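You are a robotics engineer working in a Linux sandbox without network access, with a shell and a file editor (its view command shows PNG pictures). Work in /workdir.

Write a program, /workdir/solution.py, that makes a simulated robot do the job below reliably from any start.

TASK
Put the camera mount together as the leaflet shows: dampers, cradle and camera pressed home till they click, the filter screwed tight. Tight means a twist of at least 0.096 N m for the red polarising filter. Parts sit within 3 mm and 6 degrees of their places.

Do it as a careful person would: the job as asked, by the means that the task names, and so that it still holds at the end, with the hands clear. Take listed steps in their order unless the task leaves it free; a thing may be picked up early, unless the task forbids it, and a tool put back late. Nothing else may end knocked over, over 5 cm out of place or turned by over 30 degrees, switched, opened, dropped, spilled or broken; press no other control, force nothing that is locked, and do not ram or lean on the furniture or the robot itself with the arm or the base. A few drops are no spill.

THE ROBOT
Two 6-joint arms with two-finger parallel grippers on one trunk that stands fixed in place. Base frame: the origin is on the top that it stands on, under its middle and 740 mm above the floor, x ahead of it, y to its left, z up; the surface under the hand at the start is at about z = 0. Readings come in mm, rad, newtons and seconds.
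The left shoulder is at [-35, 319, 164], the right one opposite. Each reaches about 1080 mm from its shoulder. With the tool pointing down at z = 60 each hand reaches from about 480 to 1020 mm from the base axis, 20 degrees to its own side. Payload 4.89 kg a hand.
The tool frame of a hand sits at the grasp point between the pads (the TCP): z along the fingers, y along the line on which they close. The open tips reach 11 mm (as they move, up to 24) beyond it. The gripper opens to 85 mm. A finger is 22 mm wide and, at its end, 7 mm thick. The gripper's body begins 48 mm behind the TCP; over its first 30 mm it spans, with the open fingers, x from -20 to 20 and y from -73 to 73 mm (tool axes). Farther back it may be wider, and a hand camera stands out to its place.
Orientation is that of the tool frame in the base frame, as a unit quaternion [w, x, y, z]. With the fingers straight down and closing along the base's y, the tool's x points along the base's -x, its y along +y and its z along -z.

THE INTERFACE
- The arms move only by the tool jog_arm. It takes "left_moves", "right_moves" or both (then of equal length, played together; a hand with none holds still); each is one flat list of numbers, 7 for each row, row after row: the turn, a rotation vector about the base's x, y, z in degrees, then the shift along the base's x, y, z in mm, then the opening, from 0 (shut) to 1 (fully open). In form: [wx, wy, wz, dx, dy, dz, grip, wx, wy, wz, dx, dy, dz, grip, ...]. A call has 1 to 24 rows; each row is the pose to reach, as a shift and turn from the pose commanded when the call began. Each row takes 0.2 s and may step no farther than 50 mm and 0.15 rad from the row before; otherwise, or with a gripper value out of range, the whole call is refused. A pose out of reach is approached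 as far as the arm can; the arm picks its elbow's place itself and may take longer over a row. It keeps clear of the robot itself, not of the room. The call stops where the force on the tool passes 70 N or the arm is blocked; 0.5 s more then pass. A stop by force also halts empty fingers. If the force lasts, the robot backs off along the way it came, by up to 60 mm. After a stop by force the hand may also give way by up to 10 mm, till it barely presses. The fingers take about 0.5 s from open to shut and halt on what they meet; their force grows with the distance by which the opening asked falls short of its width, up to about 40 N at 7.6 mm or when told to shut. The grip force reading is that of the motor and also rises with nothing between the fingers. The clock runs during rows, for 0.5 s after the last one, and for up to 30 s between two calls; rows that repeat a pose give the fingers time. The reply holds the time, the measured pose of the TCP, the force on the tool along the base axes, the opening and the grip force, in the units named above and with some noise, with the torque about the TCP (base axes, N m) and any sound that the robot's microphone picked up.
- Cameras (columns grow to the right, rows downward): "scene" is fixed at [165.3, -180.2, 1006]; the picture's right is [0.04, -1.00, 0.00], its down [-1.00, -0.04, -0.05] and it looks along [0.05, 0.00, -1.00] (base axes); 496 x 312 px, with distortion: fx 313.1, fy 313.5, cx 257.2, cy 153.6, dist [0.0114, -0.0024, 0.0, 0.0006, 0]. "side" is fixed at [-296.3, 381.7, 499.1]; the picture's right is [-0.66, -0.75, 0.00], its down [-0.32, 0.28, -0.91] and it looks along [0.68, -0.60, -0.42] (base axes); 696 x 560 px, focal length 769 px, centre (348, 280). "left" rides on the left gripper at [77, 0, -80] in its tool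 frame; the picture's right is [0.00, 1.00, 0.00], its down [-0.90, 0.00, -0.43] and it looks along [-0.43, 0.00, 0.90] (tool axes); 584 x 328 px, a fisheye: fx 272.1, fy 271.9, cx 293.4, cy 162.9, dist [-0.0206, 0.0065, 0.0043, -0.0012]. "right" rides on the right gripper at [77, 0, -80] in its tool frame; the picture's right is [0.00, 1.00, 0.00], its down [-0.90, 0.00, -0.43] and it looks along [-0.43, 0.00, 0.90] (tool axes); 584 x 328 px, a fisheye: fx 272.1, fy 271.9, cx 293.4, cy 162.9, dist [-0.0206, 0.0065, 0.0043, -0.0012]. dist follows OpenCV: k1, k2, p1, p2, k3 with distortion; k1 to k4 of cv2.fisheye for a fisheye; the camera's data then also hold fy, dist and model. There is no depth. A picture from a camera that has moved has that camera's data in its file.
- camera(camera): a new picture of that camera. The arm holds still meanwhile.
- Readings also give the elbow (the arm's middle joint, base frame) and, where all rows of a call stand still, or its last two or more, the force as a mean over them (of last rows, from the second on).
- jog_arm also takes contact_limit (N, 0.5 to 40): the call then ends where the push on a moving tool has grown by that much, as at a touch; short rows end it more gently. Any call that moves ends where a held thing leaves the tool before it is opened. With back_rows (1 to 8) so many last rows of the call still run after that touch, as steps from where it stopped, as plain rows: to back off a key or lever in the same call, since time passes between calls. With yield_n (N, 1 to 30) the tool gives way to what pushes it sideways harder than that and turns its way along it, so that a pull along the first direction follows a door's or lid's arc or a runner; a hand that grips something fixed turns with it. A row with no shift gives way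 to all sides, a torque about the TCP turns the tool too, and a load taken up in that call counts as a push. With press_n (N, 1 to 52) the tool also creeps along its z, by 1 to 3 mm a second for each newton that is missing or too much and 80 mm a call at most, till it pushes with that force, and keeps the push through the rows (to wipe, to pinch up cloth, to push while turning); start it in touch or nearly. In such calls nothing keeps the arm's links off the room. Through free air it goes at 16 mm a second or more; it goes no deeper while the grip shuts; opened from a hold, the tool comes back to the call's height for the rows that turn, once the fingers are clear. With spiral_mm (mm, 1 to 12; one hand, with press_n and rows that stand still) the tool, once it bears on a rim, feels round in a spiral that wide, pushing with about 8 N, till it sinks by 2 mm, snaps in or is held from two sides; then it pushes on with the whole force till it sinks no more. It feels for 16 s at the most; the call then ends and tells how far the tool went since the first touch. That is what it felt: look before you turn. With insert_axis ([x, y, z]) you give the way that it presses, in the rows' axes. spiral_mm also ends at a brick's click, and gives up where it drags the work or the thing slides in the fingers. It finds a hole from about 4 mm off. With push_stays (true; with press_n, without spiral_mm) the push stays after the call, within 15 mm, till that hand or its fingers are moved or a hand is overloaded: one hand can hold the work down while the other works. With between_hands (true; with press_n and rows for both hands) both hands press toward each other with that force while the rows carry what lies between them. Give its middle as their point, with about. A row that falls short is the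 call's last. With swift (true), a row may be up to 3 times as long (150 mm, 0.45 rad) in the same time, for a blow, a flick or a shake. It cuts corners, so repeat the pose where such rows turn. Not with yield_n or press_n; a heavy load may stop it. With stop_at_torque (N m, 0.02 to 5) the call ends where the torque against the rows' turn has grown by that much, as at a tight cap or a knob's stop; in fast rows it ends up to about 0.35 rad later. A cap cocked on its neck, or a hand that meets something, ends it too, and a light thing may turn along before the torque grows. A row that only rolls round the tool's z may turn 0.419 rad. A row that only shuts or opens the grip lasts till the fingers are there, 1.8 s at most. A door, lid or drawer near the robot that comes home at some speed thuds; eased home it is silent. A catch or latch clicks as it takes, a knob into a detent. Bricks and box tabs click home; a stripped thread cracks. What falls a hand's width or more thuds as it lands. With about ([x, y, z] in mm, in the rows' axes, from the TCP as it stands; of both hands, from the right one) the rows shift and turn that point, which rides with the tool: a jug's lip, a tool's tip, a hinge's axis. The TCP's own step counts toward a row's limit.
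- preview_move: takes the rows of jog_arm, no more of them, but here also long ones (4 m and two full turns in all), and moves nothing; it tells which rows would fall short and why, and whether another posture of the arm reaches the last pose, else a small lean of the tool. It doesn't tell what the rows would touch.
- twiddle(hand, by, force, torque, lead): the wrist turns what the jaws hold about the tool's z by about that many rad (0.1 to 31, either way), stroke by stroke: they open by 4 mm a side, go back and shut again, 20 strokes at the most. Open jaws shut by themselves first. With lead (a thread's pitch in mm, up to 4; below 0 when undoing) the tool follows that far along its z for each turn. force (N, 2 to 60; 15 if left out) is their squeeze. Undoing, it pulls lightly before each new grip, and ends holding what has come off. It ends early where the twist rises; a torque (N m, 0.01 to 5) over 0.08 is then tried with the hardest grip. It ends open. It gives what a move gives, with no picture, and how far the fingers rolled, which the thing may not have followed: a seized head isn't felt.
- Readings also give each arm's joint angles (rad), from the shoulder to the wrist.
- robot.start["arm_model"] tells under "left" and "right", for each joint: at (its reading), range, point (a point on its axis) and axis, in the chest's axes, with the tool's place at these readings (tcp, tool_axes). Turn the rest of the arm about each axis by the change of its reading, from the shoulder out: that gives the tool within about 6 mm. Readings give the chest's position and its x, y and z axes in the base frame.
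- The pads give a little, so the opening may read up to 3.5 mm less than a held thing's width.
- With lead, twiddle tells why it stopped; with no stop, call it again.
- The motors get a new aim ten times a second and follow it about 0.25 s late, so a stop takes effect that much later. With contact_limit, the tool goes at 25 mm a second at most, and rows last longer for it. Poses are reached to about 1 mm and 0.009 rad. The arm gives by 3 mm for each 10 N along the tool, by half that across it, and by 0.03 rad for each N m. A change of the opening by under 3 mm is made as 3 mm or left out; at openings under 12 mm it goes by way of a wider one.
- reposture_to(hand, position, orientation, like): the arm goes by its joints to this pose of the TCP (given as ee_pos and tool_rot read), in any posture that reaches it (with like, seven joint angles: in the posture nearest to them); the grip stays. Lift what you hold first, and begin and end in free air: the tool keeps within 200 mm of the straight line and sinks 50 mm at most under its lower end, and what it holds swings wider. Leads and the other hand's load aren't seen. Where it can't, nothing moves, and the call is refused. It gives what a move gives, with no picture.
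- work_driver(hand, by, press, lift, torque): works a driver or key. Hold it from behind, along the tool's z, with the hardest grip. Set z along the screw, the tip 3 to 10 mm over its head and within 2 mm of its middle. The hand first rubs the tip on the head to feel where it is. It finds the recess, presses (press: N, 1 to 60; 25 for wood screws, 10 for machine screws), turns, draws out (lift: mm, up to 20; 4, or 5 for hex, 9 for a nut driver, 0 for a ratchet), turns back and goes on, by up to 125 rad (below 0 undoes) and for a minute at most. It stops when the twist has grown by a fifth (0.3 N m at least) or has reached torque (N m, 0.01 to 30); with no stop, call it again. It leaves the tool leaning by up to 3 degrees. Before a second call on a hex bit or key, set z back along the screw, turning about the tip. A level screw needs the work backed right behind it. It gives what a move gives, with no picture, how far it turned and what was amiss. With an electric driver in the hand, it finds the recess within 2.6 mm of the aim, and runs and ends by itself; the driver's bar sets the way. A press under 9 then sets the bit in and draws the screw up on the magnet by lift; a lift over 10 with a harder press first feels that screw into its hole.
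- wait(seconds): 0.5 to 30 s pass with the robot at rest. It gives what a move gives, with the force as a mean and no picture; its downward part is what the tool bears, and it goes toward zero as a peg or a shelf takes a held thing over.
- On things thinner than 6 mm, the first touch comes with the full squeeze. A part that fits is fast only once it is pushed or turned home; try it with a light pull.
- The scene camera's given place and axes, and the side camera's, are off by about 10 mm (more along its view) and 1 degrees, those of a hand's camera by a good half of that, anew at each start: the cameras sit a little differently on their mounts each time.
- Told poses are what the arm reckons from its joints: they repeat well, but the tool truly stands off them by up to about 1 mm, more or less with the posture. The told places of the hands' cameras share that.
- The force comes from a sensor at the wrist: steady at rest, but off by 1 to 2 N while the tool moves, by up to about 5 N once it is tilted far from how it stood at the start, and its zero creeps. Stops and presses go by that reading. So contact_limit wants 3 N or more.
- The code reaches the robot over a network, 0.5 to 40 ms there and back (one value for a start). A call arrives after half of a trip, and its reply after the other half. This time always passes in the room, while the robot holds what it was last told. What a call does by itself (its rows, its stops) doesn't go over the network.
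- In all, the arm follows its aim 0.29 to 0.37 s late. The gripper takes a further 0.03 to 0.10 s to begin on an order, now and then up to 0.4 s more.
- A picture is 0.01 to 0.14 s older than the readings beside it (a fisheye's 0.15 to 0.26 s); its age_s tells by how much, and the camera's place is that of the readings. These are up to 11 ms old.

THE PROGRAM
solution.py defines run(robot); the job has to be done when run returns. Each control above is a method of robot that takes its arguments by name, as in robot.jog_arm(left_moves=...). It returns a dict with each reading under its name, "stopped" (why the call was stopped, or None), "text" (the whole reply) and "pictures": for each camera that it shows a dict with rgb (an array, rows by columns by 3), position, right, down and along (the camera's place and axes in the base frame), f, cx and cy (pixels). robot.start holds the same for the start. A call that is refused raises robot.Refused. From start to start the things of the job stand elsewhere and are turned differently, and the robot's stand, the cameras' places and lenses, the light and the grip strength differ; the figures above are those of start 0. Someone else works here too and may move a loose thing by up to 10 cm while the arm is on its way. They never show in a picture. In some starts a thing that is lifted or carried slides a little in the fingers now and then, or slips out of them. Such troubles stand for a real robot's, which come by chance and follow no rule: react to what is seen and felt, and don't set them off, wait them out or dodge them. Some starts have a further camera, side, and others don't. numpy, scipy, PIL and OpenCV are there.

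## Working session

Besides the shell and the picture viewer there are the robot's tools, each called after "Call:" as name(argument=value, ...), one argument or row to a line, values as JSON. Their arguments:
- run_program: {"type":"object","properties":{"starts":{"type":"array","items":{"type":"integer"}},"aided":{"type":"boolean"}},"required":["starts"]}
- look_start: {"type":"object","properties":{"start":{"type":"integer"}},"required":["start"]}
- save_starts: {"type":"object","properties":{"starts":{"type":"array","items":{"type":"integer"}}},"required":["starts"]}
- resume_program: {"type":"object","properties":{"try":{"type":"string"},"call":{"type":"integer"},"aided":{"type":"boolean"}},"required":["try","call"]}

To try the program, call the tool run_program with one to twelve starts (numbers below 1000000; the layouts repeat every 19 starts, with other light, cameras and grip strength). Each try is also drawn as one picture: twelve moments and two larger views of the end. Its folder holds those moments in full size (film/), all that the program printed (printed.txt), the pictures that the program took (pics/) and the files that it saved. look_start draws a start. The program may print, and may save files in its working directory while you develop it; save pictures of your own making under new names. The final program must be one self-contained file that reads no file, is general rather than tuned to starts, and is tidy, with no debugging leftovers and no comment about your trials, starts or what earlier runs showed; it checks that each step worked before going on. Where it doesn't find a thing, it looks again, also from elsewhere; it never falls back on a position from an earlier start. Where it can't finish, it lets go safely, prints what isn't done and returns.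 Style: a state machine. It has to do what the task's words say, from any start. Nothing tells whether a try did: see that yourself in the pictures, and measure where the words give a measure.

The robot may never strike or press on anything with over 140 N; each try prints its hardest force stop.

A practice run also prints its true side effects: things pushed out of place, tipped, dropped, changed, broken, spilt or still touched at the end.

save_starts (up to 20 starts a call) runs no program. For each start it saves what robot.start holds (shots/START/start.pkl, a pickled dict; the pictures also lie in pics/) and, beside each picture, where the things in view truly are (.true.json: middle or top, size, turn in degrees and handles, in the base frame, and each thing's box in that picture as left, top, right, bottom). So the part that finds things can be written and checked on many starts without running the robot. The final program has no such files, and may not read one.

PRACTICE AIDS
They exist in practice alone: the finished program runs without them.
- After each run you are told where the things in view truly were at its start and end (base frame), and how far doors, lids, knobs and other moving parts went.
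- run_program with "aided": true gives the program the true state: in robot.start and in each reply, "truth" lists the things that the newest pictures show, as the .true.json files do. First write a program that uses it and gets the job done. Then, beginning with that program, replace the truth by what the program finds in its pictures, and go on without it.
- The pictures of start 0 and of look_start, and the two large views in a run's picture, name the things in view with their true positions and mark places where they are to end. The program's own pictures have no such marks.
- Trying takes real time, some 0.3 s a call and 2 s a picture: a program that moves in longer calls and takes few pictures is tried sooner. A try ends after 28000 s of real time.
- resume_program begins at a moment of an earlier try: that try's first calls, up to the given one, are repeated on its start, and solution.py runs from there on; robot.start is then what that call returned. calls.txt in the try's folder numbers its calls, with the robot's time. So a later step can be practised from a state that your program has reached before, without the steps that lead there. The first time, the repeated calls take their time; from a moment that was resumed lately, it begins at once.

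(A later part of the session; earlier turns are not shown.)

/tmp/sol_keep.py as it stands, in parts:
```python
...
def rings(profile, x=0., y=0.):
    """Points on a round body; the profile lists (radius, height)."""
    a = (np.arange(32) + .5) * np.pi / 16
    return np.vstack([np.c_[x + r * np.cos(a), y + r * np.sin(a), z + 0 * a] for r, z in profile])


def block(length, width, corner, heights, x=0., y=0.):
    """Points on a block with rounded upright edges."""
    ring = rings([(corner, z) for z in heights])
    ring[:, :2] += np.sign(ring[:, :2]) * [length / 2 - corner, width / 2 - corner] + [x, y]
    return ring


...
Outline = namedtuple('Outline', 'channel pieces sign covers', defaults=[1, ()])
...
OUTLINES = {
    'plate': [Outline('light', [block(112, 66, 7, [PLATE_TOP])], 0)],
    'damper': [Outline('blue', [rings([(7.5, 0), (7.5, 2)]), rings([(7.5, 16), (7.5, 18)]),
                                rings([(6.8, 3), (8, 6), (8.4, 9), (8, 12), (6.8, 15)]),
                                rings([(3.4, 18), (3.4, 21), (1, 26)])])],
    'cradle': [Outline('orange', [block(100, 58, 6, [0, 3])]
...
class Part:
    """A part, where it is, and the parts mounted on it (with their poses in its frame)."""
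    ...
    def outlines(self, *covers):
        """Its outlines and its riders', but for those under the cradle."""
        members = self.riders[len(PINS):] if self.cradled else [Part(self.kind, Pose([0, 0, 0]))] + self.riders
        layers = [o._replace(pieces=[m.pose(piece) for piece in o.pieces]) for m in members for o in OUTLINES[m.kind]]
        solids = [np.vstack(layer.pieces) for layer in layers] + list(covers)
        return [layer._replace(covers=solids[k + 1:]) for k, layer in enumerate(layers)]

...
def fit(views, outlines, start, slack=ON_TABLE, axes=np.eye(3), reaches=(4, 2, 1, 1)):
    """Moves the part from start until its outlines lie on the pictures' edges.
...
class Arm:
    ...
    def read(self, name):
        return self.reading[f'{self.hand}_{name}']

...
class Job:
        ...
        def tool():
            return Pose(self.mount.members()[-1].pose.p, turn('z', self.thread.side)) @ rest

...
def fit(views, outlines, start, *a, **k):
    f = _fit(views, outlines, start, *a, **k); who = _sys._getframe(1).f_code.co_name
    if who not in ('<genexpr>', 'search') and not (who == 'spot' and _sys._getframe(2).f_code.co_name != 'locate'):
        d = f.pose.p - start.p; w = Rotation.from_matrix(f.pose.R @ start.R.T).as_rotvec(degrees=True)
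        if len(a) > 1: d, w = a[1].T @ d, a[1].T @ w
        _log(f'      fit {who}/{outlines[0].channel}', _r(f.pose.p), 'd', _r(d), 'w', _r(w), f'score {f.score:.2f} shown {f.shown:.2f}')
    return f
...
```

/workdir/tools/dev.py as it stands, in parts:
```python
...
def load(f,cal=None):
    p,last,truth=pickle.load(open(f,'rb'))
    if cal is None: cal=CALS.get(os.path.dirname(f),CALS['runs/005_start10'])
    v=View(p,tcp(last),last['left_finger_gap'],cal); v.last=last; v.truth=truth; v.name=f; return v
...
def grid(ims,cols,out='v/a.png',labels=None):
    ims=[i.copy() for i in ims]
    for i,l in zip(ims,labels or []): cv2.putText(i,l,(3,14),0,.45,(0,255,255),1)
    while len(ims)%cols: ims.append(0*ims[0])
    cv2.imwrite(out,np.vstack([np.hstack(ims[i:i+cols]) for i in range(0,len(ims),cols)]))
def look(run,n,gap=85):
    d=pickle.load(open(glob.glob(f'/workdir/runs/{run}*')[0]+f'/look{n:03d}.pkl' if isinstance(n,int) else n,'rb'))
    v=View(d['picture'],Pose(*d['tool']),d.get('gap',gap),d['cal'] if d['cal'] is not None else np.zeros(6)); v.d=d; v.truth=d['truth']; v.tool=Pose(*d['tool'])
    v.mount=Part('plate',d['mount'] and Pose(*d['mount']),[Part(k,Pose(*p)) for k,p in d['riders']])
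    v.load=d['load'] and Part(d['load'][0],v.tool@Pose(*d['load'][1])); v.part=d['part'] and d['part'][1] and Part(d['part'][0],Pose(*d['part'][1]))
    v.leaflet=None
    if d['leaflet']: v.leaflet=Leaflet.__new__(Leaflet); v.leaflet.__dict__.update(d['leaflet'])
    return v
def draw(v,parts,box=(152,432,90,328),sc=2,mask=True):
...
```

View /workdir/v/a.png

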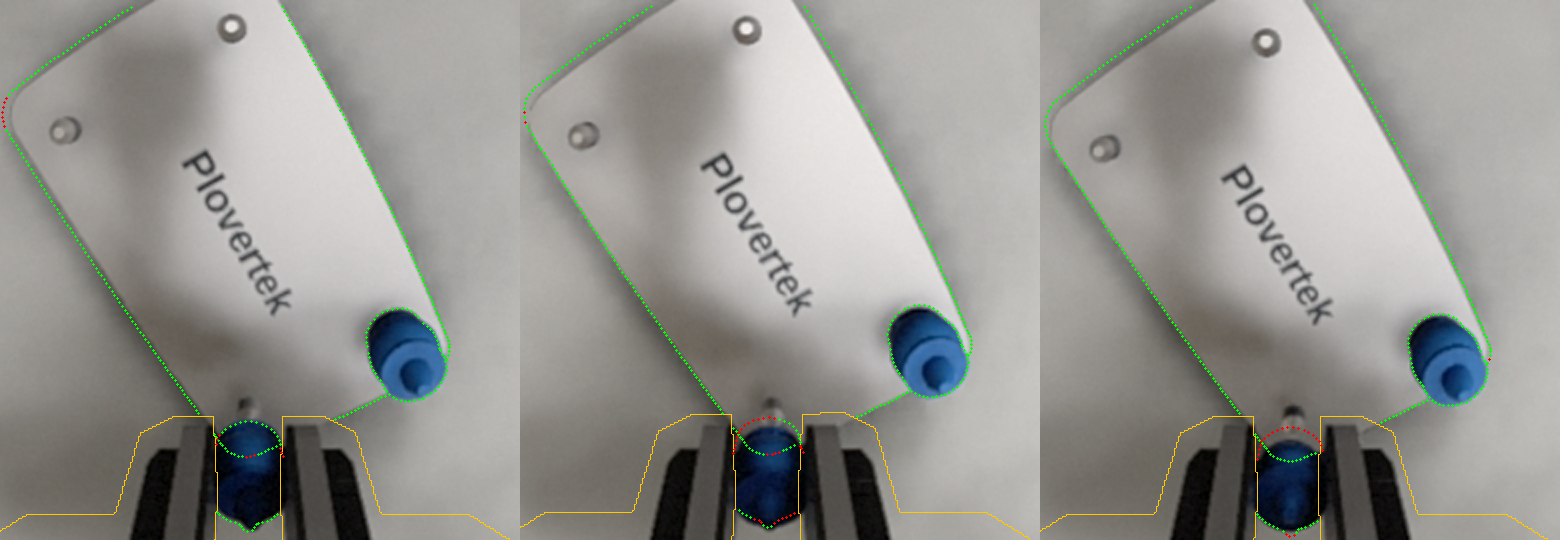

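```bash
cd /workdir && cat > /tmp/a.py <<'E'
exec(open('tools/dev.py').read())
from scipy.optimize import minimize
VS=[]
for f in sorted(glob.glob('runs/018*/look*.pkl')):
    x=pickle.load(open(f,'rb'))
    if x['state']=='take' and x['part'][0]=='camera' and x['part'][1]: VS.append(look('018',f))
print(len(VS))
def model(q):
    L,W,c,H,r1,h1,r2,h2,sx,sy,sr=q
    return [Outline('light', [block(L, W, c, [0, H])], 0), Outline('dark', [rings([(sr, H)], s * sx, s * sy) for s in (-1, 1)]), Outline('dark', [rings([(r1, H), (r1, h1)]), rings([(r2, h1), (r2, h2)])])]
def sc(q):
    OUTLINES['camera']=model(q); return [fit([v],Part('camera').outlines(),v.part.pose,reaches=(2,1)).score for v in VS]
q=np.array([58,40,3,30,16,40,13.5,46,23,12,2.5]); print(np.round(sc(q),2))
near=[v for v in VS if v.tool.p[2]<50][:4]
ims=[draw(v,[Part('camera',fit([v],Part('camera').outlines(),v.part.pose).pose)],box=(192,392,128,328),sc=2) for v in near]
best=np.mean(sc(q))
for step in (1,.5,.5):
    for i in range(len(q)):
        for s in (1,-1):
            while True:
                t=q.copy(); t[i]+=s*step*(.5 if i in(4,6,10) else 1); m=np.mean(sc(t))
                if m>best+.002: best,q=m,t
                else: break
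print(q,np.round(sc(q),2))
ims+=[draw(v,[Part('camera',fit([v],Part('camera').outlines(),v.part.pose).pose)],box=(192,392,128,328),sc=2) for v in near]
grid(ims,4)
E
python /tmp/a.py
```

```text
24
[0.56 0.41 0.65 0.48 0.56 0.13 0.51 0.38 0.6  0.41 0.61 0.42 0.68 0.42
 0.78 0.45 0.63 0.47 0.6  0.38 0.57 0.35 0.64 0.45]
[56.   39.    0.   29.5  16.   41.   11.5  46.   23.   11.    2.75] [0.94 0.87 0.86 0.75 0.92 0.06 0.88 0.43 0.95 0.79 0.92 0.85 0.94 0.84
 0.97 0.77 0.93 0.75 0.88 0.77 0.91 0.79 0.89 0.78]
```

View /workdir/v/a.png

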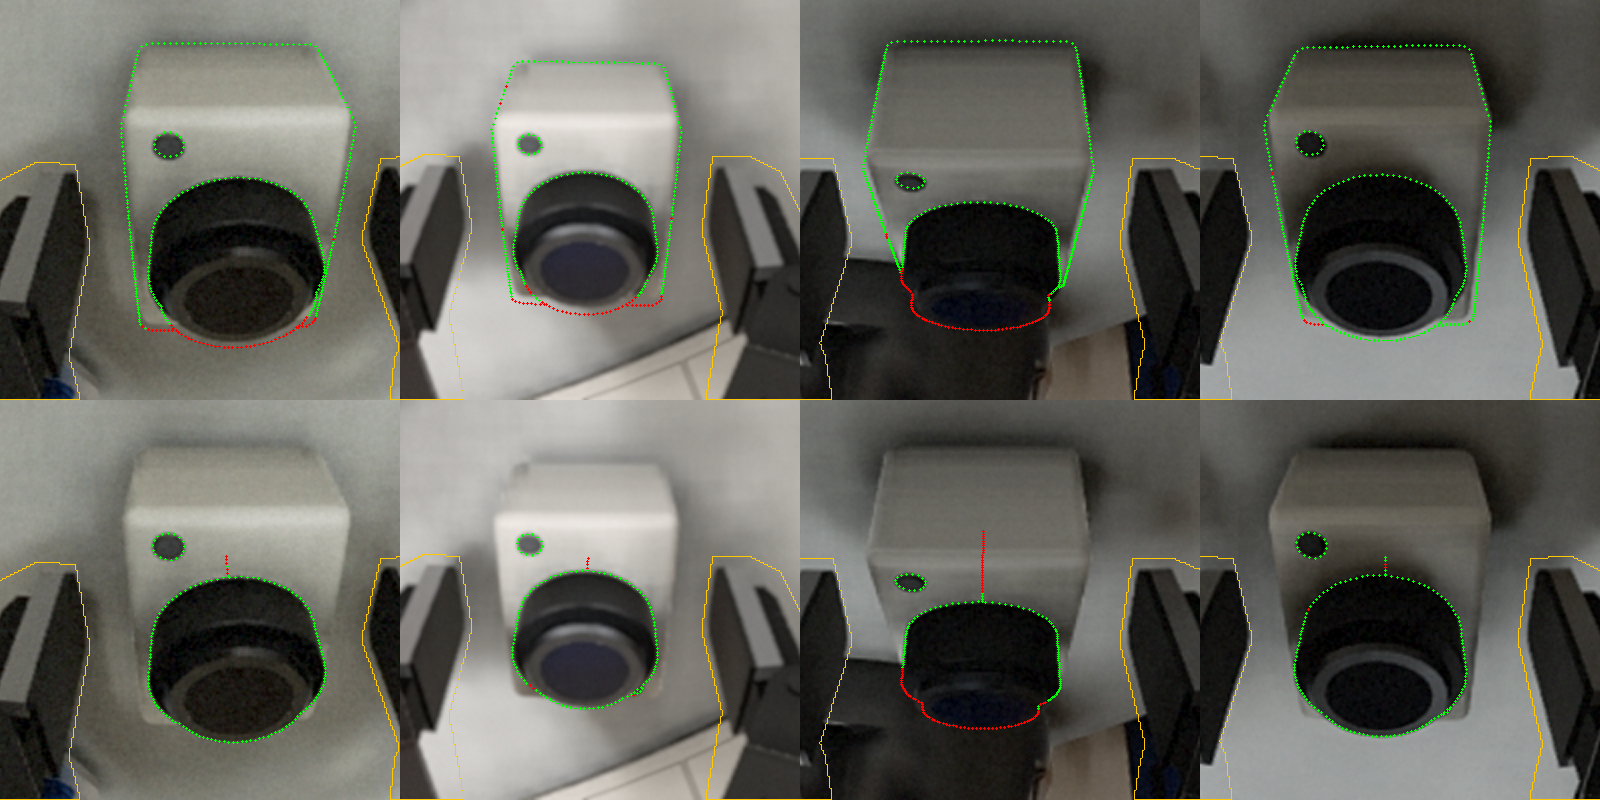

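```bash
cd /workdir && wc -l src/*.py && cat src/10_head.py src/20_parts.py src/30_view.py
```

```text
   66 src/10_head.py
   91 src/20_parts.py
   81 src/30_view.py
   76 src/35_calib.py
   93 src/40_fit.py
   97 src/45_find.py
  113 src/50_kin.py
  159 src/60_arm.py
  540 src/70_job.py
 1316 total
"""Puts the camera mount together: four dampers on the plate, then cradle, camera and filter.

The left arm does the work and sees with its hand camera; the right arm stands aside and only
fetches what the left one cannot reach.  Lengths are in mm, headings and tilts in degrees.
"""
import contextlib
import itertools
from collections import Counter, namedtuple

import cv2
import numpy as np
from scipy.ndimage import gaussian_filter1d
from scipy.optimize import least_squares
from scipy.spatial.transform import Rotation

norm = np.linalg.norm
UP = np.array([0., 0., 1.])


# ---------------------------------------------------------------- poses

def turn(axis, degrees):
    return Rotation.from_euler(axis, degrees, degrees=True).as_matrix()


def heading(degrees):
    return np.array([np.cos(np.radians(degrees)), np.sin(np.radians(degrees)), 0.])


def bearing(vector):
    return np.degrees(np.arctan2(vector[1], vector[0]))


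def apart(a, b):
    """Distance of two points as seen from above."""
    return float(np.hypot(a[0] - b[0], a[1] - b[1]))


class Pose:
    """A frame: its origin p and its axes, the columns of R."""

    def __init__(self, p, R=np.eye(3)):
        self.p, self.R = np.array(p, float), R

    def __matmul__(self, other):
        return Pose(self.p + self.R @ other.p, self.R @ other.R)

    def __add__(self, shift):
        return Pose(self.p + shift, self.R)

    def __call__(self, points):
        return np.asarray(points, float) @ self.R.T + self.p

    def inverse(self):
        return Pose(-self.R.T @ self.p, self.R.T)

    @property
    def yaw(self):
        return bearing(self.R[:, 0])


def hand_axes(side, tilt=0.):
    """Fingers down, the camera on that side, and the wrist leaning toward the camera by tilt."""
    return turn('z', side) @ turn('y', tilt) @ np.diag([1., -1., -1.])


# ---------------------------------------------------------------- the parts, each from the middle of its underside

def rings(profile, x=0., y=0.):
    """Points on a round body; the profile lists (radius, height)."""
    a = (np.arange(32) + .5) * np.pi / 16
    return np.vstack([np.c_[x + r * np.cos(a), y + r * np.sin(a), z + 0 * a] for r, z in profile])


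def block(length, width, corner, heights, x=0., y=0.):
    """Points on a block with rounded upright edges."""
    ring = rings([(corner, z) for z in heights])
    ring[:, :2] += np.sign(ring[:, :2]) * [length / 2 - corner, width / 2 - corner] + [x, y]
    return ring


# An outline is a union of convex pieces, hidden in places by the covers.  In its channel it is higher
# than its surroundings (sign 1), lower (-1) or either (0).  A part's outlines are listed from below.
Outline = namedtuple('Outline', 'channel pieces sign covers', defaults=[1, ()])
PINS = [(41., 21.), (41., -21.), (-41., -21.), (-41., 21.)]
PLATE_TOP = 9.
OUTLINES = {
    'plate': [Outline('light', [block(112, 66, 7, [PLATE_TOP])], 0)],
    'damper': [Outline('blue', [rings([(7.5, 0), (7.5, 2)]), rings([(7.5, 16), (7.5, 18)]),
                                rings([(6.8, 3), (8, 6), (8.4, 9), (8, 12), (6.8, 15)]),
                                rings([(3.4, 18), (3.4, 21), (1, 26)])])],
    'cradle': [Outline('orange', [block(100, 58, 6, [0, 3])]
                       + [block(48, 3, .3, [3, 14], y=y) for y in (-22, 22)]
                       + [block(3, 24, .3, [3, 14], x=x) for x in (-31, 31)]),
               Outline('orange', [rings([(3.4, 1.5)], x, y) for x, y in PINS], -1)],
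    'camera': [Outline('light', [block(58, 40, 3, [0, 30])], 0),
               Outline('dark', [rings([(2.5, 30)], s * 23, s * 12) for s in (-1, 1)]),
               Outline('dark', [rings([(16, 30), (16, 40)]), rings([(13.5, 40), (13.5, 46)])])],
    'filter': [Outline('red', [rings([(17.3, 0), (17.3, 11)])]),
               Outline('red', [rings([(13, 11)])], -1)],
}

# How a part is handled: its size; the width the fingers close on, how far they open for it and the height
# of their tips on it; the headings at which it looks alike; the height of its seat, how far above that it
# first touches, the push that sends it home, and how far the hand steps back to see the seat past it.
Kind = namedtuple('Kind', 'size width opening tips alike seat lead push step_back')
ROUND = range(0, 360, 15)
KINDS = {
    'plate': Kind((112, 66, 16), 66, 85, 1.5, (0, 180), 0, 0, 0, 0),
    'damper': Kind((17, 17, 26), 17, 36, 4.5, ROUND, PLATE_TOP, 7, 25, 0),
    'cradle': Kind((100, 58, 14), 47, 68, 5.5, (0, 180), 27, 8, 34, 45),
    'camera': Kind((58, 40, 46), 40, 64, 15, (0, 180), 30, 11, 32, 20),
    'filter': Kind((35, 35, 11), 34, 55, 2.5, ROUND, 72.5, 3.5, 10, 35),
}
STEPS = [('damper', pin) for pin in PINS] + [(kind, (0., 0.)) for kind in ('cradle', 'camera', 'filter')]
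LYING = Pose([-9, 0, 8.4], turn('y', 90))


class Part:
    """A part, where it is, and the parts mounted on it (with their poses in its frame)."""

    def __init__(self, kind, pose=None, riders=()):
        self.kind, self.pose, self.riders = kind, pose, list(riders)

    @property
    def lying(self):
        return self.pose.R[2, 2] < .7

    @property
    def middle(self):
        return self.pose([0, 0, KINDS[self.kind].size[2] * .4])

    def members(self):
        return [Part(self.kind, self.pose)] + [Part(r.kind, self.pose @ r.pose) for r in self.riders]

    @property
    def cradled(self):
        return any(rider.kind == 'cradle' for rider in self.riders)

    def outlines(self, *covers):
        """Its outlines and its riders', but for those under the cradle."""
        members = self.riders[len(PINS):] if self.cradled else [Part(self.kind, Pose([0, 0, 0]))] + self.riders
        layers = [o._replace(pieces=[m.pose(piece) for piece in o.pieces]) for m in members for o in OUTLINES[m.kind]]
        solids = [np.vstack(layer.pieces) for layer in layers] + list(covers)
        return [layer._replace(covers=solids[k + 1:]) for k, layer in enumerate(layers)]

    def surface(self):
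        """Points on the outside of the part and its riders."""
        return np.vstack([m.pose(piece) for m in self.members() for o in OUTLINES[m.kind] for piece in o.pieces])

    def points(self):
        """A lattice that fills the part."""
        length, width, height = KINDS[self.kind].size
        spans = (-length / 2, length / 2), (-width / 2, width / 2), (0, height)
        return self.pose(list(itertools.product(*(np.linspace(a, b, int((b - a) / 18) + 2) for a, b in spans))))


# ---------------------------------------------------------------- pictures

class View:
    """A hand camera's picture, with the camera's place corrected by its error on the mount."""

    def __init__(self, picture, tool, gap, error):
        self.rgb, self.tool, self.gap = picture['rgb'], tool, gap
        u, _, vt = np.linalg.svd(np.c_[picture['right'], picture['down'], picture['along']])
        self.told = Pose(picture['position'], u @ vt)
        self.dist = picture['dist']
        self.focal = np.array([picture['f'], picture['fy']])
        self.centre = np.array([picture['cx'], picture['cy']])
        self.correct(error)
        self.split_colours()
        self.mask_fingers()

    def correct(self, error):
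        self.pose = self.told @ Pose(error[:3], Rotation.from_rotvec(error[3:]).as_matrix())

    def split_colours(self):
        """Channels in which the parts stand out, scaled so that the grey table is white."""
        height, width = self.rgb.shape[:2]
        middle = self.rgb[:height * 3 // 5, width // 4:-width // 4].reshape(-1, 3).astype(np.float32)
        grey = middle[(np.ptp(middle, axis=1) < .3 * middle.max(1)) & (middle.max(1) > 50)]
        table = np.median(grey if len(grey) else middle + 1, axis=0)
        r, g, b = cv2.split(cv2.GaussianBlur(self.rgb / table, (0, 0), .6))
        light = (r + g + b) / 3
        warm = (r - b) / (r + b + .3)
        yellow = (g - b) / np.maximum(r - b, .05)
        self.mask = {'blue': warm < -.3,
                     'orange': (warm > .28) & (yellow > .13) & (yellow < .65),
                     'red': (warm > .28) & (yellow <= .13),
                     'dark': np.maximum(np.maximum(r, g), b) < .4}
        self.channel = {'blue': 1.3 * b - 1.8 * r, 'orange': 1.2 * r - 1.5 * b, 'red': 1.3 * r - 1.6 * g,
                        'dark': -1.3 * np.maximum(r, g), 'light': 4 * np.log(light + .1)}

    def mask_fingers(self):
        half, tip = self.gap / 2, finger_reach(self.gap)
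        pad = [(11, half + y, tip - z) for y, z in ((0, 0), (7, 0), (13, 6), (14, 38), (0, 38))]
        links = [(14, half - 1, tip - 33), (14, half + 28, tip - 35), (20, 16, -75), (20, 75, -75)]
        fingers = np.zeros(self.rgb.shape[:2], np.uint8)
        for piece, side in itertools.product((pad, links), (-1, 1)):
            corners = self.tool(np.vstack([np.array(piece) * [face, side, 1] for face in (-1, 1)]))
            cv2.fillConvexPoly(fingers, cv2.convexHull(self.pixels(corners).round().astype(np.int32)), 1)
        self.fingers = cv2.dilate(fingers, np.ones((5, 5), np.uint8))

    def bend(self, angle):
        return angle * np.polyval([*self.dist[::-1], 1.], angle * angle)

    def pixels(self, points):
        v = (np.asarray(points, float) - self.pose.p) @ self.pose.R
        r = np.hypot(v[..., 0], v[..., 1]) + 1e-9
        angle = np.minimum(np.arctan2(r, v[..., 2]), 1.5)
        return v[..., :2] * (self.bend(angle) / r)[..., None] * self.focal + self.centre

    def rays(self, pixels):
        d = (pixels - self.centre) / self.focal
        r = norm(d, axis=-1) + 1e-9
        angle = r
        for _ in range(5):
            angle = angle + r - self.bend(angle)
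        return np.concatenate([d * (np.sin(angle) / r)[..., None], np.cos(angle)[..., None]], -1) @ self.pose.R.T

    def cast(self, points, height):
        """Where the rays through these points meet the level plane at that height."""
        v = points - self.pose.p
        return self.pose.p + v * ((height - self.pose.p[2]) / v[..., 2:])

    def sample(self, image, points):
        """The image's values where a 2-d array of points appears; NaN outside the picture."""
        if not points.size:
            return points[..., 0]
        uv = self.pixels(points).astype(np.float32)
        values = cv2.remap(image.astype(np.float32), uv[..., 0], uv[..., 1], cv2.INTER_LINEAR, borderValue=np.nan)
        return np.where(norm(uv - self.centre, axis=-1) < 285, values, np.nan)

    def shows(self, point):
        """Whether the point and what lies close around it are in the picture and clear of the fingers."""
        return bool(np.all(self.sample(self.fingers, (point + rings([(15, 0)]))[None]) == 0))
```

```bash
cd /workdir && cat src/35_calib.py src/40_fit.py src/45_find.py
```

```text
def match_features(views):
    """Points that two views both show: (view, view, pixels in one, pixels in the other)."""
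    sift, features = cv2.SIFT_create(contrastThreshold=.02, enable_precise_upscale=True), []
    for view in views:
        usable = cv2.circle(np.zeros_like(view.fingers), tuple(view.centre.astype(int).tolist()), 265, 1, -1)
        usable[cv2.dilate(view.fingers, np.ones((35, 35), np.uint8)) > 0] = 0
        points, descriptors = sift.detectAndCompute(cv2.cvtColor(view.rgb, cv2.COLOR_RGB2GRAY), usable)
        small = [k for k, point in enumerate(points) if point.size < 9]
        if len(small) > 2:
            features.append((view, np.array([points[k].pt for k in small]), descriptors[small]))
    matches = []
    for (a, at_a, look_a), (b, at_b, look_b) in itertools.combinations(features, 2):
        pairs = [m for m, n in cv2.BFMatcher().knnMatch(look_a, look_b, k=2) if m.distance < .75 * n.distance]
        matches.append((a, b, at_a[[m.queryIdx for m in pairs]], at_b[[m.trainIdx for m in pairs]]))
    return matches


def triangulate(matches):
    """For each match: by how many pixels its rays miss each other, where they meet, and whether that is sound."""
    results = []
    for a, b, at_a, at_b in matches:
        ray_a, ray_b, base = a.rays(at_a), b.rays(at_b), b.pose.p - a.pose.p
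        across = np.cross(ray_a, ray_b)
        sine = norm(across, axis=1) + 1e-9
        far_a, far_b = ((np.cross(base, ray) * across).sum(1) / sine ** 2 for ray in (ray_b, ray_a))
        results.append((a.focal[0] * (across @ base) / sine / np.hypot(far_a, far_b), a.pose.p + ray_a * far_a[:, None],
                        (sine > .08) & (np.minimum(far_a, far_b) > 60) & (np.maximum(far_a, far_b) < 900)))
    return [np.concatenate(column) for column in zip(*results)]


def calibrate(views):
    """Finds the camera's error on its mount.  Returns it with the points in space that bear it out."""
    matches = match_features(views)

    def rays_with(error):
        for view in views:
            view.correct(error)
        return triangulate(matches)

    error = np.zeros(6)
    for gate, softness in ((15, 3), (4, 1), (2, .5)):
        miss, _, sound = rays_with(error)
        used = sound & (abs(miss) < gate)
        error = least_squares(lambda e: np.r_[rays_with(e)[0][used], e[:3] / 20, e[3:] / .04], error,
                              loss='soft_l1', f_scale=softness, x_scale=[1, 1, 1, .003, .003, .003]).x
    miss, points, sound = rays_with(error)
    for view in views:
        view.mask_fingers()
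    return error, points[sound & (abs(miss) < 1)]


class Leaflet:
    """The leaning board behind the parts, fitted to the points seen on it."""
    HEIGHT = 280

    def __init__(self, points):
        points = points[(points[:, 2] > 15) & (points[:, 2] < self.HEIGHT)]
        self.points = points[:0]
        for a, b, c in np.random.default_rng(0).choice(points, (1500, 3)) if len(points) else ():
            normal = np.cross(b - a, c - a)
            if abs(normal[0]) > .6 * norm(normal):
                near = abs((points - a) @ normal) < 3 * norm(normal)
                if near.sum() > len(self.points):
                    self.points = points[near]
        self.found = len(self.points) >= 25
        if self.found:
            self.middle = self.points.mean(0)
            normal = np.linalg.svd(self.points - self.middle)[2][2]
            self.normal = -normal * np.sign(normal[0])
            self.right_end = np.percentile(self.points[:, 1], 2) - 60

    def distance(self, points):
        return np.maximum((points - self.middle) @ self.normal,
                          np.maximum(points[..., 2] - self.HEIGHT, self.right_end - points[..., 1]))


# ---------------------------------------------------------------- fitting a part's outline to pictures

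def silhouette(view, outline, pose, height, spacing):
    """Points of the part (in its own frame) that form its outline in a view, and their outward directions."""
    hulls, points, normals, owners = [], [], [], []
    for k, piece in enumerate([*outline.pieces, *outline.covers]):
        flat = view.cast(pose(piece), height)[:, :2]
        order = cv2.convexHull(flat.astype(np.float32), returnPoints=False)[:, 0]
        order = np.r_[order, order[0]]
        sides = np.diff(flat[order], axis=0)
        lengths = norm(sides, axis=1) + 1e-9
        outward = sides[:, ::-1] * [1, -1] / lengths[:, None]
        hulls.append((flat[order[:-1]], outward))
        ends = np.r_[0, np.cumsum(lengths)]
        along = np.linspace(0, ends[-1], max(6, int(ends[-1] / spacing)), endpoint=False)
        points.append(np.stack([np.interp(along, ends, piece[order, i]) for i in range(3)], 1))
        normals.append(outward[np.searchsorted(ends, along, 'right') - 1])
        owners.append(np.full(len(along), k))
    points, normals, owners = np.vstack(points), np.vstack(normals), np.concatenate(owners)
    flat = view.cast(pose(points), height)[:, :2]
    shown = owners < len(outline.pieces)
    for k, (corners, outward) in enumerate(hulls):
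        shown &= (owners == k) | ((flat @ outward.T - (corners * outward).sum(1)).max(1) > 0)
    return points[shown], np.c_[normals, np.zeros(len(normals))][shown]


Edges = namedtuple('Edges', 'view height pixel points normals found weight')


def find_edges(view, outline, pose, reach):
    """Seeks the outline's edge in the picture, up to reach mm (and 2 pixels at least) to either side."""
    middle = pose(np.vstack(outline.pieces).mean(0))
    pixel = norm(middle - view.pose.p) / view.focal[0]
    points, normals = silhouette(view, outline, pose, middle[2], 2.5 * pixel)
    flat = view.cast(pose(points), middle[2])
    count = int(2 * max(2, reach / pixel)) + 2
    offsets = np.arange(-count, count + 1) * pixel / 2
    across = flat[:, None] + normals[:, None] * offsets[:, None]
    profile = view.sample(view.channel[outline.channel], across)
    slope = -2 * gaussian_filter1d(np.nan_to_num(profile), 1.2, order=1, mode='nearest')
    slope = slope * outline.sign if outline.sign else np.maximum(slope, -.8 * slope)
    best = 1 + np.argmax((slope * (1 - .5 * (offsets / offsets[-1]) ** 2))[:, 1:-1], axis=1)
    before, peak, after = (slope[np.arange(len(best)), best + k] for k in (-1, 0, 1))
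    shift = np.clip((before - after) / np.minimum(2 * (before - 2 * peak + after), -1e-6), -.5, .5)
    found = flat + normals * (offsets[best] + shift * pixel / 2)[:, None]
    weight = np.clip(peak / .06 - .4, 0, 1)
    weight[np.isnan(profile).any(1)] = np.nan
    weight[view.sample(view.fingers, found[:, None])[:, 0] > 0] = np.nan
    seen = ~np.isnan(weight)
    return Edges(view, middle[2], pixel, points[seen], normals[seen], found[seen], weight[seen]), len(points)


def misfit(edges, pose):
    """How far, in pixels, each edge that was found lies from the outline of the part in that pose."""
    return np.concatenate([((e.found - e.view.cast(pose(e.points), e.height)) * e.normals).sum(1) / e.pixel
                           for e in edges])


Fit = namedtuple('Fit', 'pose score shown evidence')
ON_TABLE = (20, 20, 0, 0, 0, .5)


def fit(views, outlines, start, slack=ON_TABLE, axes=np.eye(3), reaches=(4, 2, 1, 1)):
    """Moves the part from start until its outlines lie on the pictures' edges.

    slack tells how far it may well be off: in mm along the axes, then in rad about them.  The score is
    the share of the visible outline that is borne out, shown is the share of it that is visible, and
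    evidence weighs fits against each other.
    """
    free = np.diag(np.array(slack, float))[np.array(slack) > 0]

    def moved(amounts):
        step = amounts @ free
        return Pose(start.p + axes @ step[:3], Rotation.from_rotvec(axes @ step[3:]).as_matrix() @ start.R)

    amounts = np.zeros(len(free))
    for reach in reaches:
        edges, counts = zip(*(find_edges(v, o, moved(amounts), reach) for v in views for o in outlines))
        weight = np.concatenate([e.weight for e in edges])
        if weight.sum() < 8:
            return Fit(start, 0., 0., -np.inf)
        miss = misfit(edges, moved(amounts))
        slopes = np.stack([(miss - misfit(edges, moved(amounts + d))) / 1e-3 for d in np.eye(len(free)) * 1e-3], 1)
        step = np.zeros(len(free))
        for scale in (reach * 2, reach, reach * .6, reach * .6):
            trust = weight / (1 + ((miss - slopes @ step) / scale) ** 2) ** 2
            weighted = slopes.T * trust
            step = np.linalg.solve(weighted @ slopes + np.eye(len(free)), weighted @ miss - amounts)
        amounts = amounts + step
    support = weight * np.exp(-(misfit(edges, moved(amounts)) / 1.2) ** 2)
    return Fit(moved(amounts), support.mean(), len(weight) / sum(counts), (support - .3).sum())


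# ---------------------------------------------------------------- searching the table

CELL = 1.5
WORK_AREA = (-30., 600., -580., 210.)

# What gives a part away from above: the map it shows in, at which height, its marks there, and the
# headings to try.  A find has to reach the score when its outline is fitted.
Clue = namedtuple('Clue', 'map height marks headings score')
CLUES = {
    'plate': Clue('detail', PLATE_TOP, [block(42, 6, 1, [0])] + [rings([(3.5, 0)], *pin) for pin in PINS]
                  + [block(90, 1, .1, [0], y=y) for y in (-35.5, 35.5)]
                  + [block(1, 50, .1, [0], x=x) for x in (-58.5, 58.5)], range(0, 180, 4), .45),
    'damper': Clue('blue', 10, [rings([(9, 0)])], [0], .5),
    'cradle': Clue('orange', 3, [block(100, 58, 6, [0])], range(0, 180, 6), .45),
    'camera': Clue('dark', 38, [rings([(16, 0)])], [0], .45),
    'filter': Clue('red', 8, [rings([(2.5, 0)], *15 * heading(a)[:2]) for a in range(0, 360, 10)], [0], .42),
}


def top_view(views, leaflet, name, height):
    """One of the views' maps laid on the level plane at that height, averaged over the views."""
    x, y = np.meshgrid(np.arange(*WORK_AREA[:2], CELL), np.arange(*WORK_AREA[2:], CELL))
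    plane = np.dstack([x, y, height + 0 * x])
    total, count = np.zeros(x.shape, np.float32), np.zeros(x.shape, np.float32)
    for view in views:
        if name == 'detail':
            light = np.nan_to_num(view.sample(cv2.GaussianBlur(view.channel['light'], (0, 0), .6), plane))
            layer = np.minimum(cv2.morphologyEx(light, cv2.MORPH_BLACKHAT, np.ones((7, 7), np.uint8)), 1)
        else:
            layer = np.nan_to_num(view.sample(view.mask[name], plane))
        weight = (view.sample(view.fingers, plane) == 0) / norm(plane - view.pose.p, axis=2) ** 2 * 1e5
        total += layer * weight
        count += weight
    return np.where(leaflet.distance(plane) > 3, total / (count + 1e-3), 0), plane


def likely_places(views, leaflet, clue, base):
    """The places where a part's marks match best, the best first."""
    image, plane = top_view(views, leaflet, clue.map, clue.height + base)
    half = int((max(norm(mark, axis=1).max() for mark in clue.marks) + 5) / CELL)
    padded = cv2.copyMakeBorder(image, half, half, half, half, cv2.BORDER_REFLECT_101)
    matches = []
    for yaw in clue.headings:
        pattern = np.zeros((2 * half + 1,) * 2, np.float32)
        for mark in clue.marks:
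            corners = ((mark @ turn('z', yaw).T)[:, :2] / CELL + half) * 16
            cv2.fillConvexPoly(pattern, cv2.convexHull(corners.astype(np.int32)), 1, shift=4)
        pattern -= pattern.mean()
        matches.append(cv2.matchTemplate(padded, pattern / np.sqrt((pattern ** 2).sum()), cv2.TM_CCORR))
    variance = cv2.blur(image ** 2, pattern.shape) - cv2.blur(image, pattern.shape) ** 2
    best, which = np.max(matches, 0) / np.sqrt((variance + .005) * pattern.size), np.argmax(matches, 0)
    peaks = np.argwhere((best == cv2.dilate(best, np.ones((15, 15), np.uint8))) & (best > .2))
    peaks = sorted(map(tuple, peaks), key=lambda at: -best[at])[:8]
    return [Pose([*plane[at][:2], 0], turn('z', clue.headings[which[at]])) for at in peaks]


def bare(view, pose):
    """Whether the middle of a supposed plate is bare metal."""
    middle = pose(rings([(r, PLATE_TOP) for r in (8, 16, 24)]))[None]
    return np.nan_to_num(view.sample(view.mask['red'] | view.mask['orange'] | view.mask['dark'], middle)).mean() < .3


def search(views, leaflet, part, plate=None):
    """All parts like that one that the views show on the table or on the plate, the clearest first."""
    kind = 'cradle' if part.cradled else part.kind
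    finds, outlines = [], part.outlines()
    for place in likely_places(views, leaflet, CLUES[kind], KINDS[kind].seat * part.cradled):
        if plate and np.all(abs(plate.inverse()(place.p)[:2]) < (57, 34)):
            place = place + PLATE_TOP * UP
        starts = [place]
        if part.riders:
            starts.append(place @ Pose([0, 0, 0], turn('z', 180)))
        elif kind == 'camera':
            starts = [place @ Pose([0, 0, 0], turn('z', yaw)) for yaw in range(0, 180, 15)]
        elif kind == 'damper':
            starts += [place @ Pose([0, 0, 0], turn('z', yaw)) @ LYING for yaw in range(0, 360, 45)]
        nearest = sorted(views, key=lambda v: norm(v.pose.p - place.p) + 1e3 * (not v.shows(place.p)))[:3]
        rough = sorted((fit(nearest, outlines, start, reaches=(5, 3)) for start in starts),
                       key=lambda f: -f.evidence)
        best = max((fit(nearest, outlines, f.pose) for f in rough[:3]), key=lambda f: f.evidence)
        if best.score > CLUES[kind].score and best.shown > .5 and (kind != 'plate' or bare(nearest[0], best.pose)):
            finds.append(best)
    finds.sort(key=lambda f: -f.score)
    return [f for k, f in enumerate(finds) if all(apart(f.pose.p, g.pose.p) > 10 for g in finds[:k])]


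def find_tray(views, leaflet):
    """The extent (x from, x to, y from, y to) of the red scrap tray, or None."""
    image, plane = top_view(views, leaflet, 'red', 15)
    count, patches, stats, _ = cv2.connectedComponentsWithStats(np.uint8(image > .4))
    for k in range(1, count):
        if stats[k, cv2.CC_STAT_AREA] * CELL ** 2 > 4000:
            x, y, _ = plane[patches == k].T
            return x.min(), x.max(), y.min(), y.max()
    return None
```

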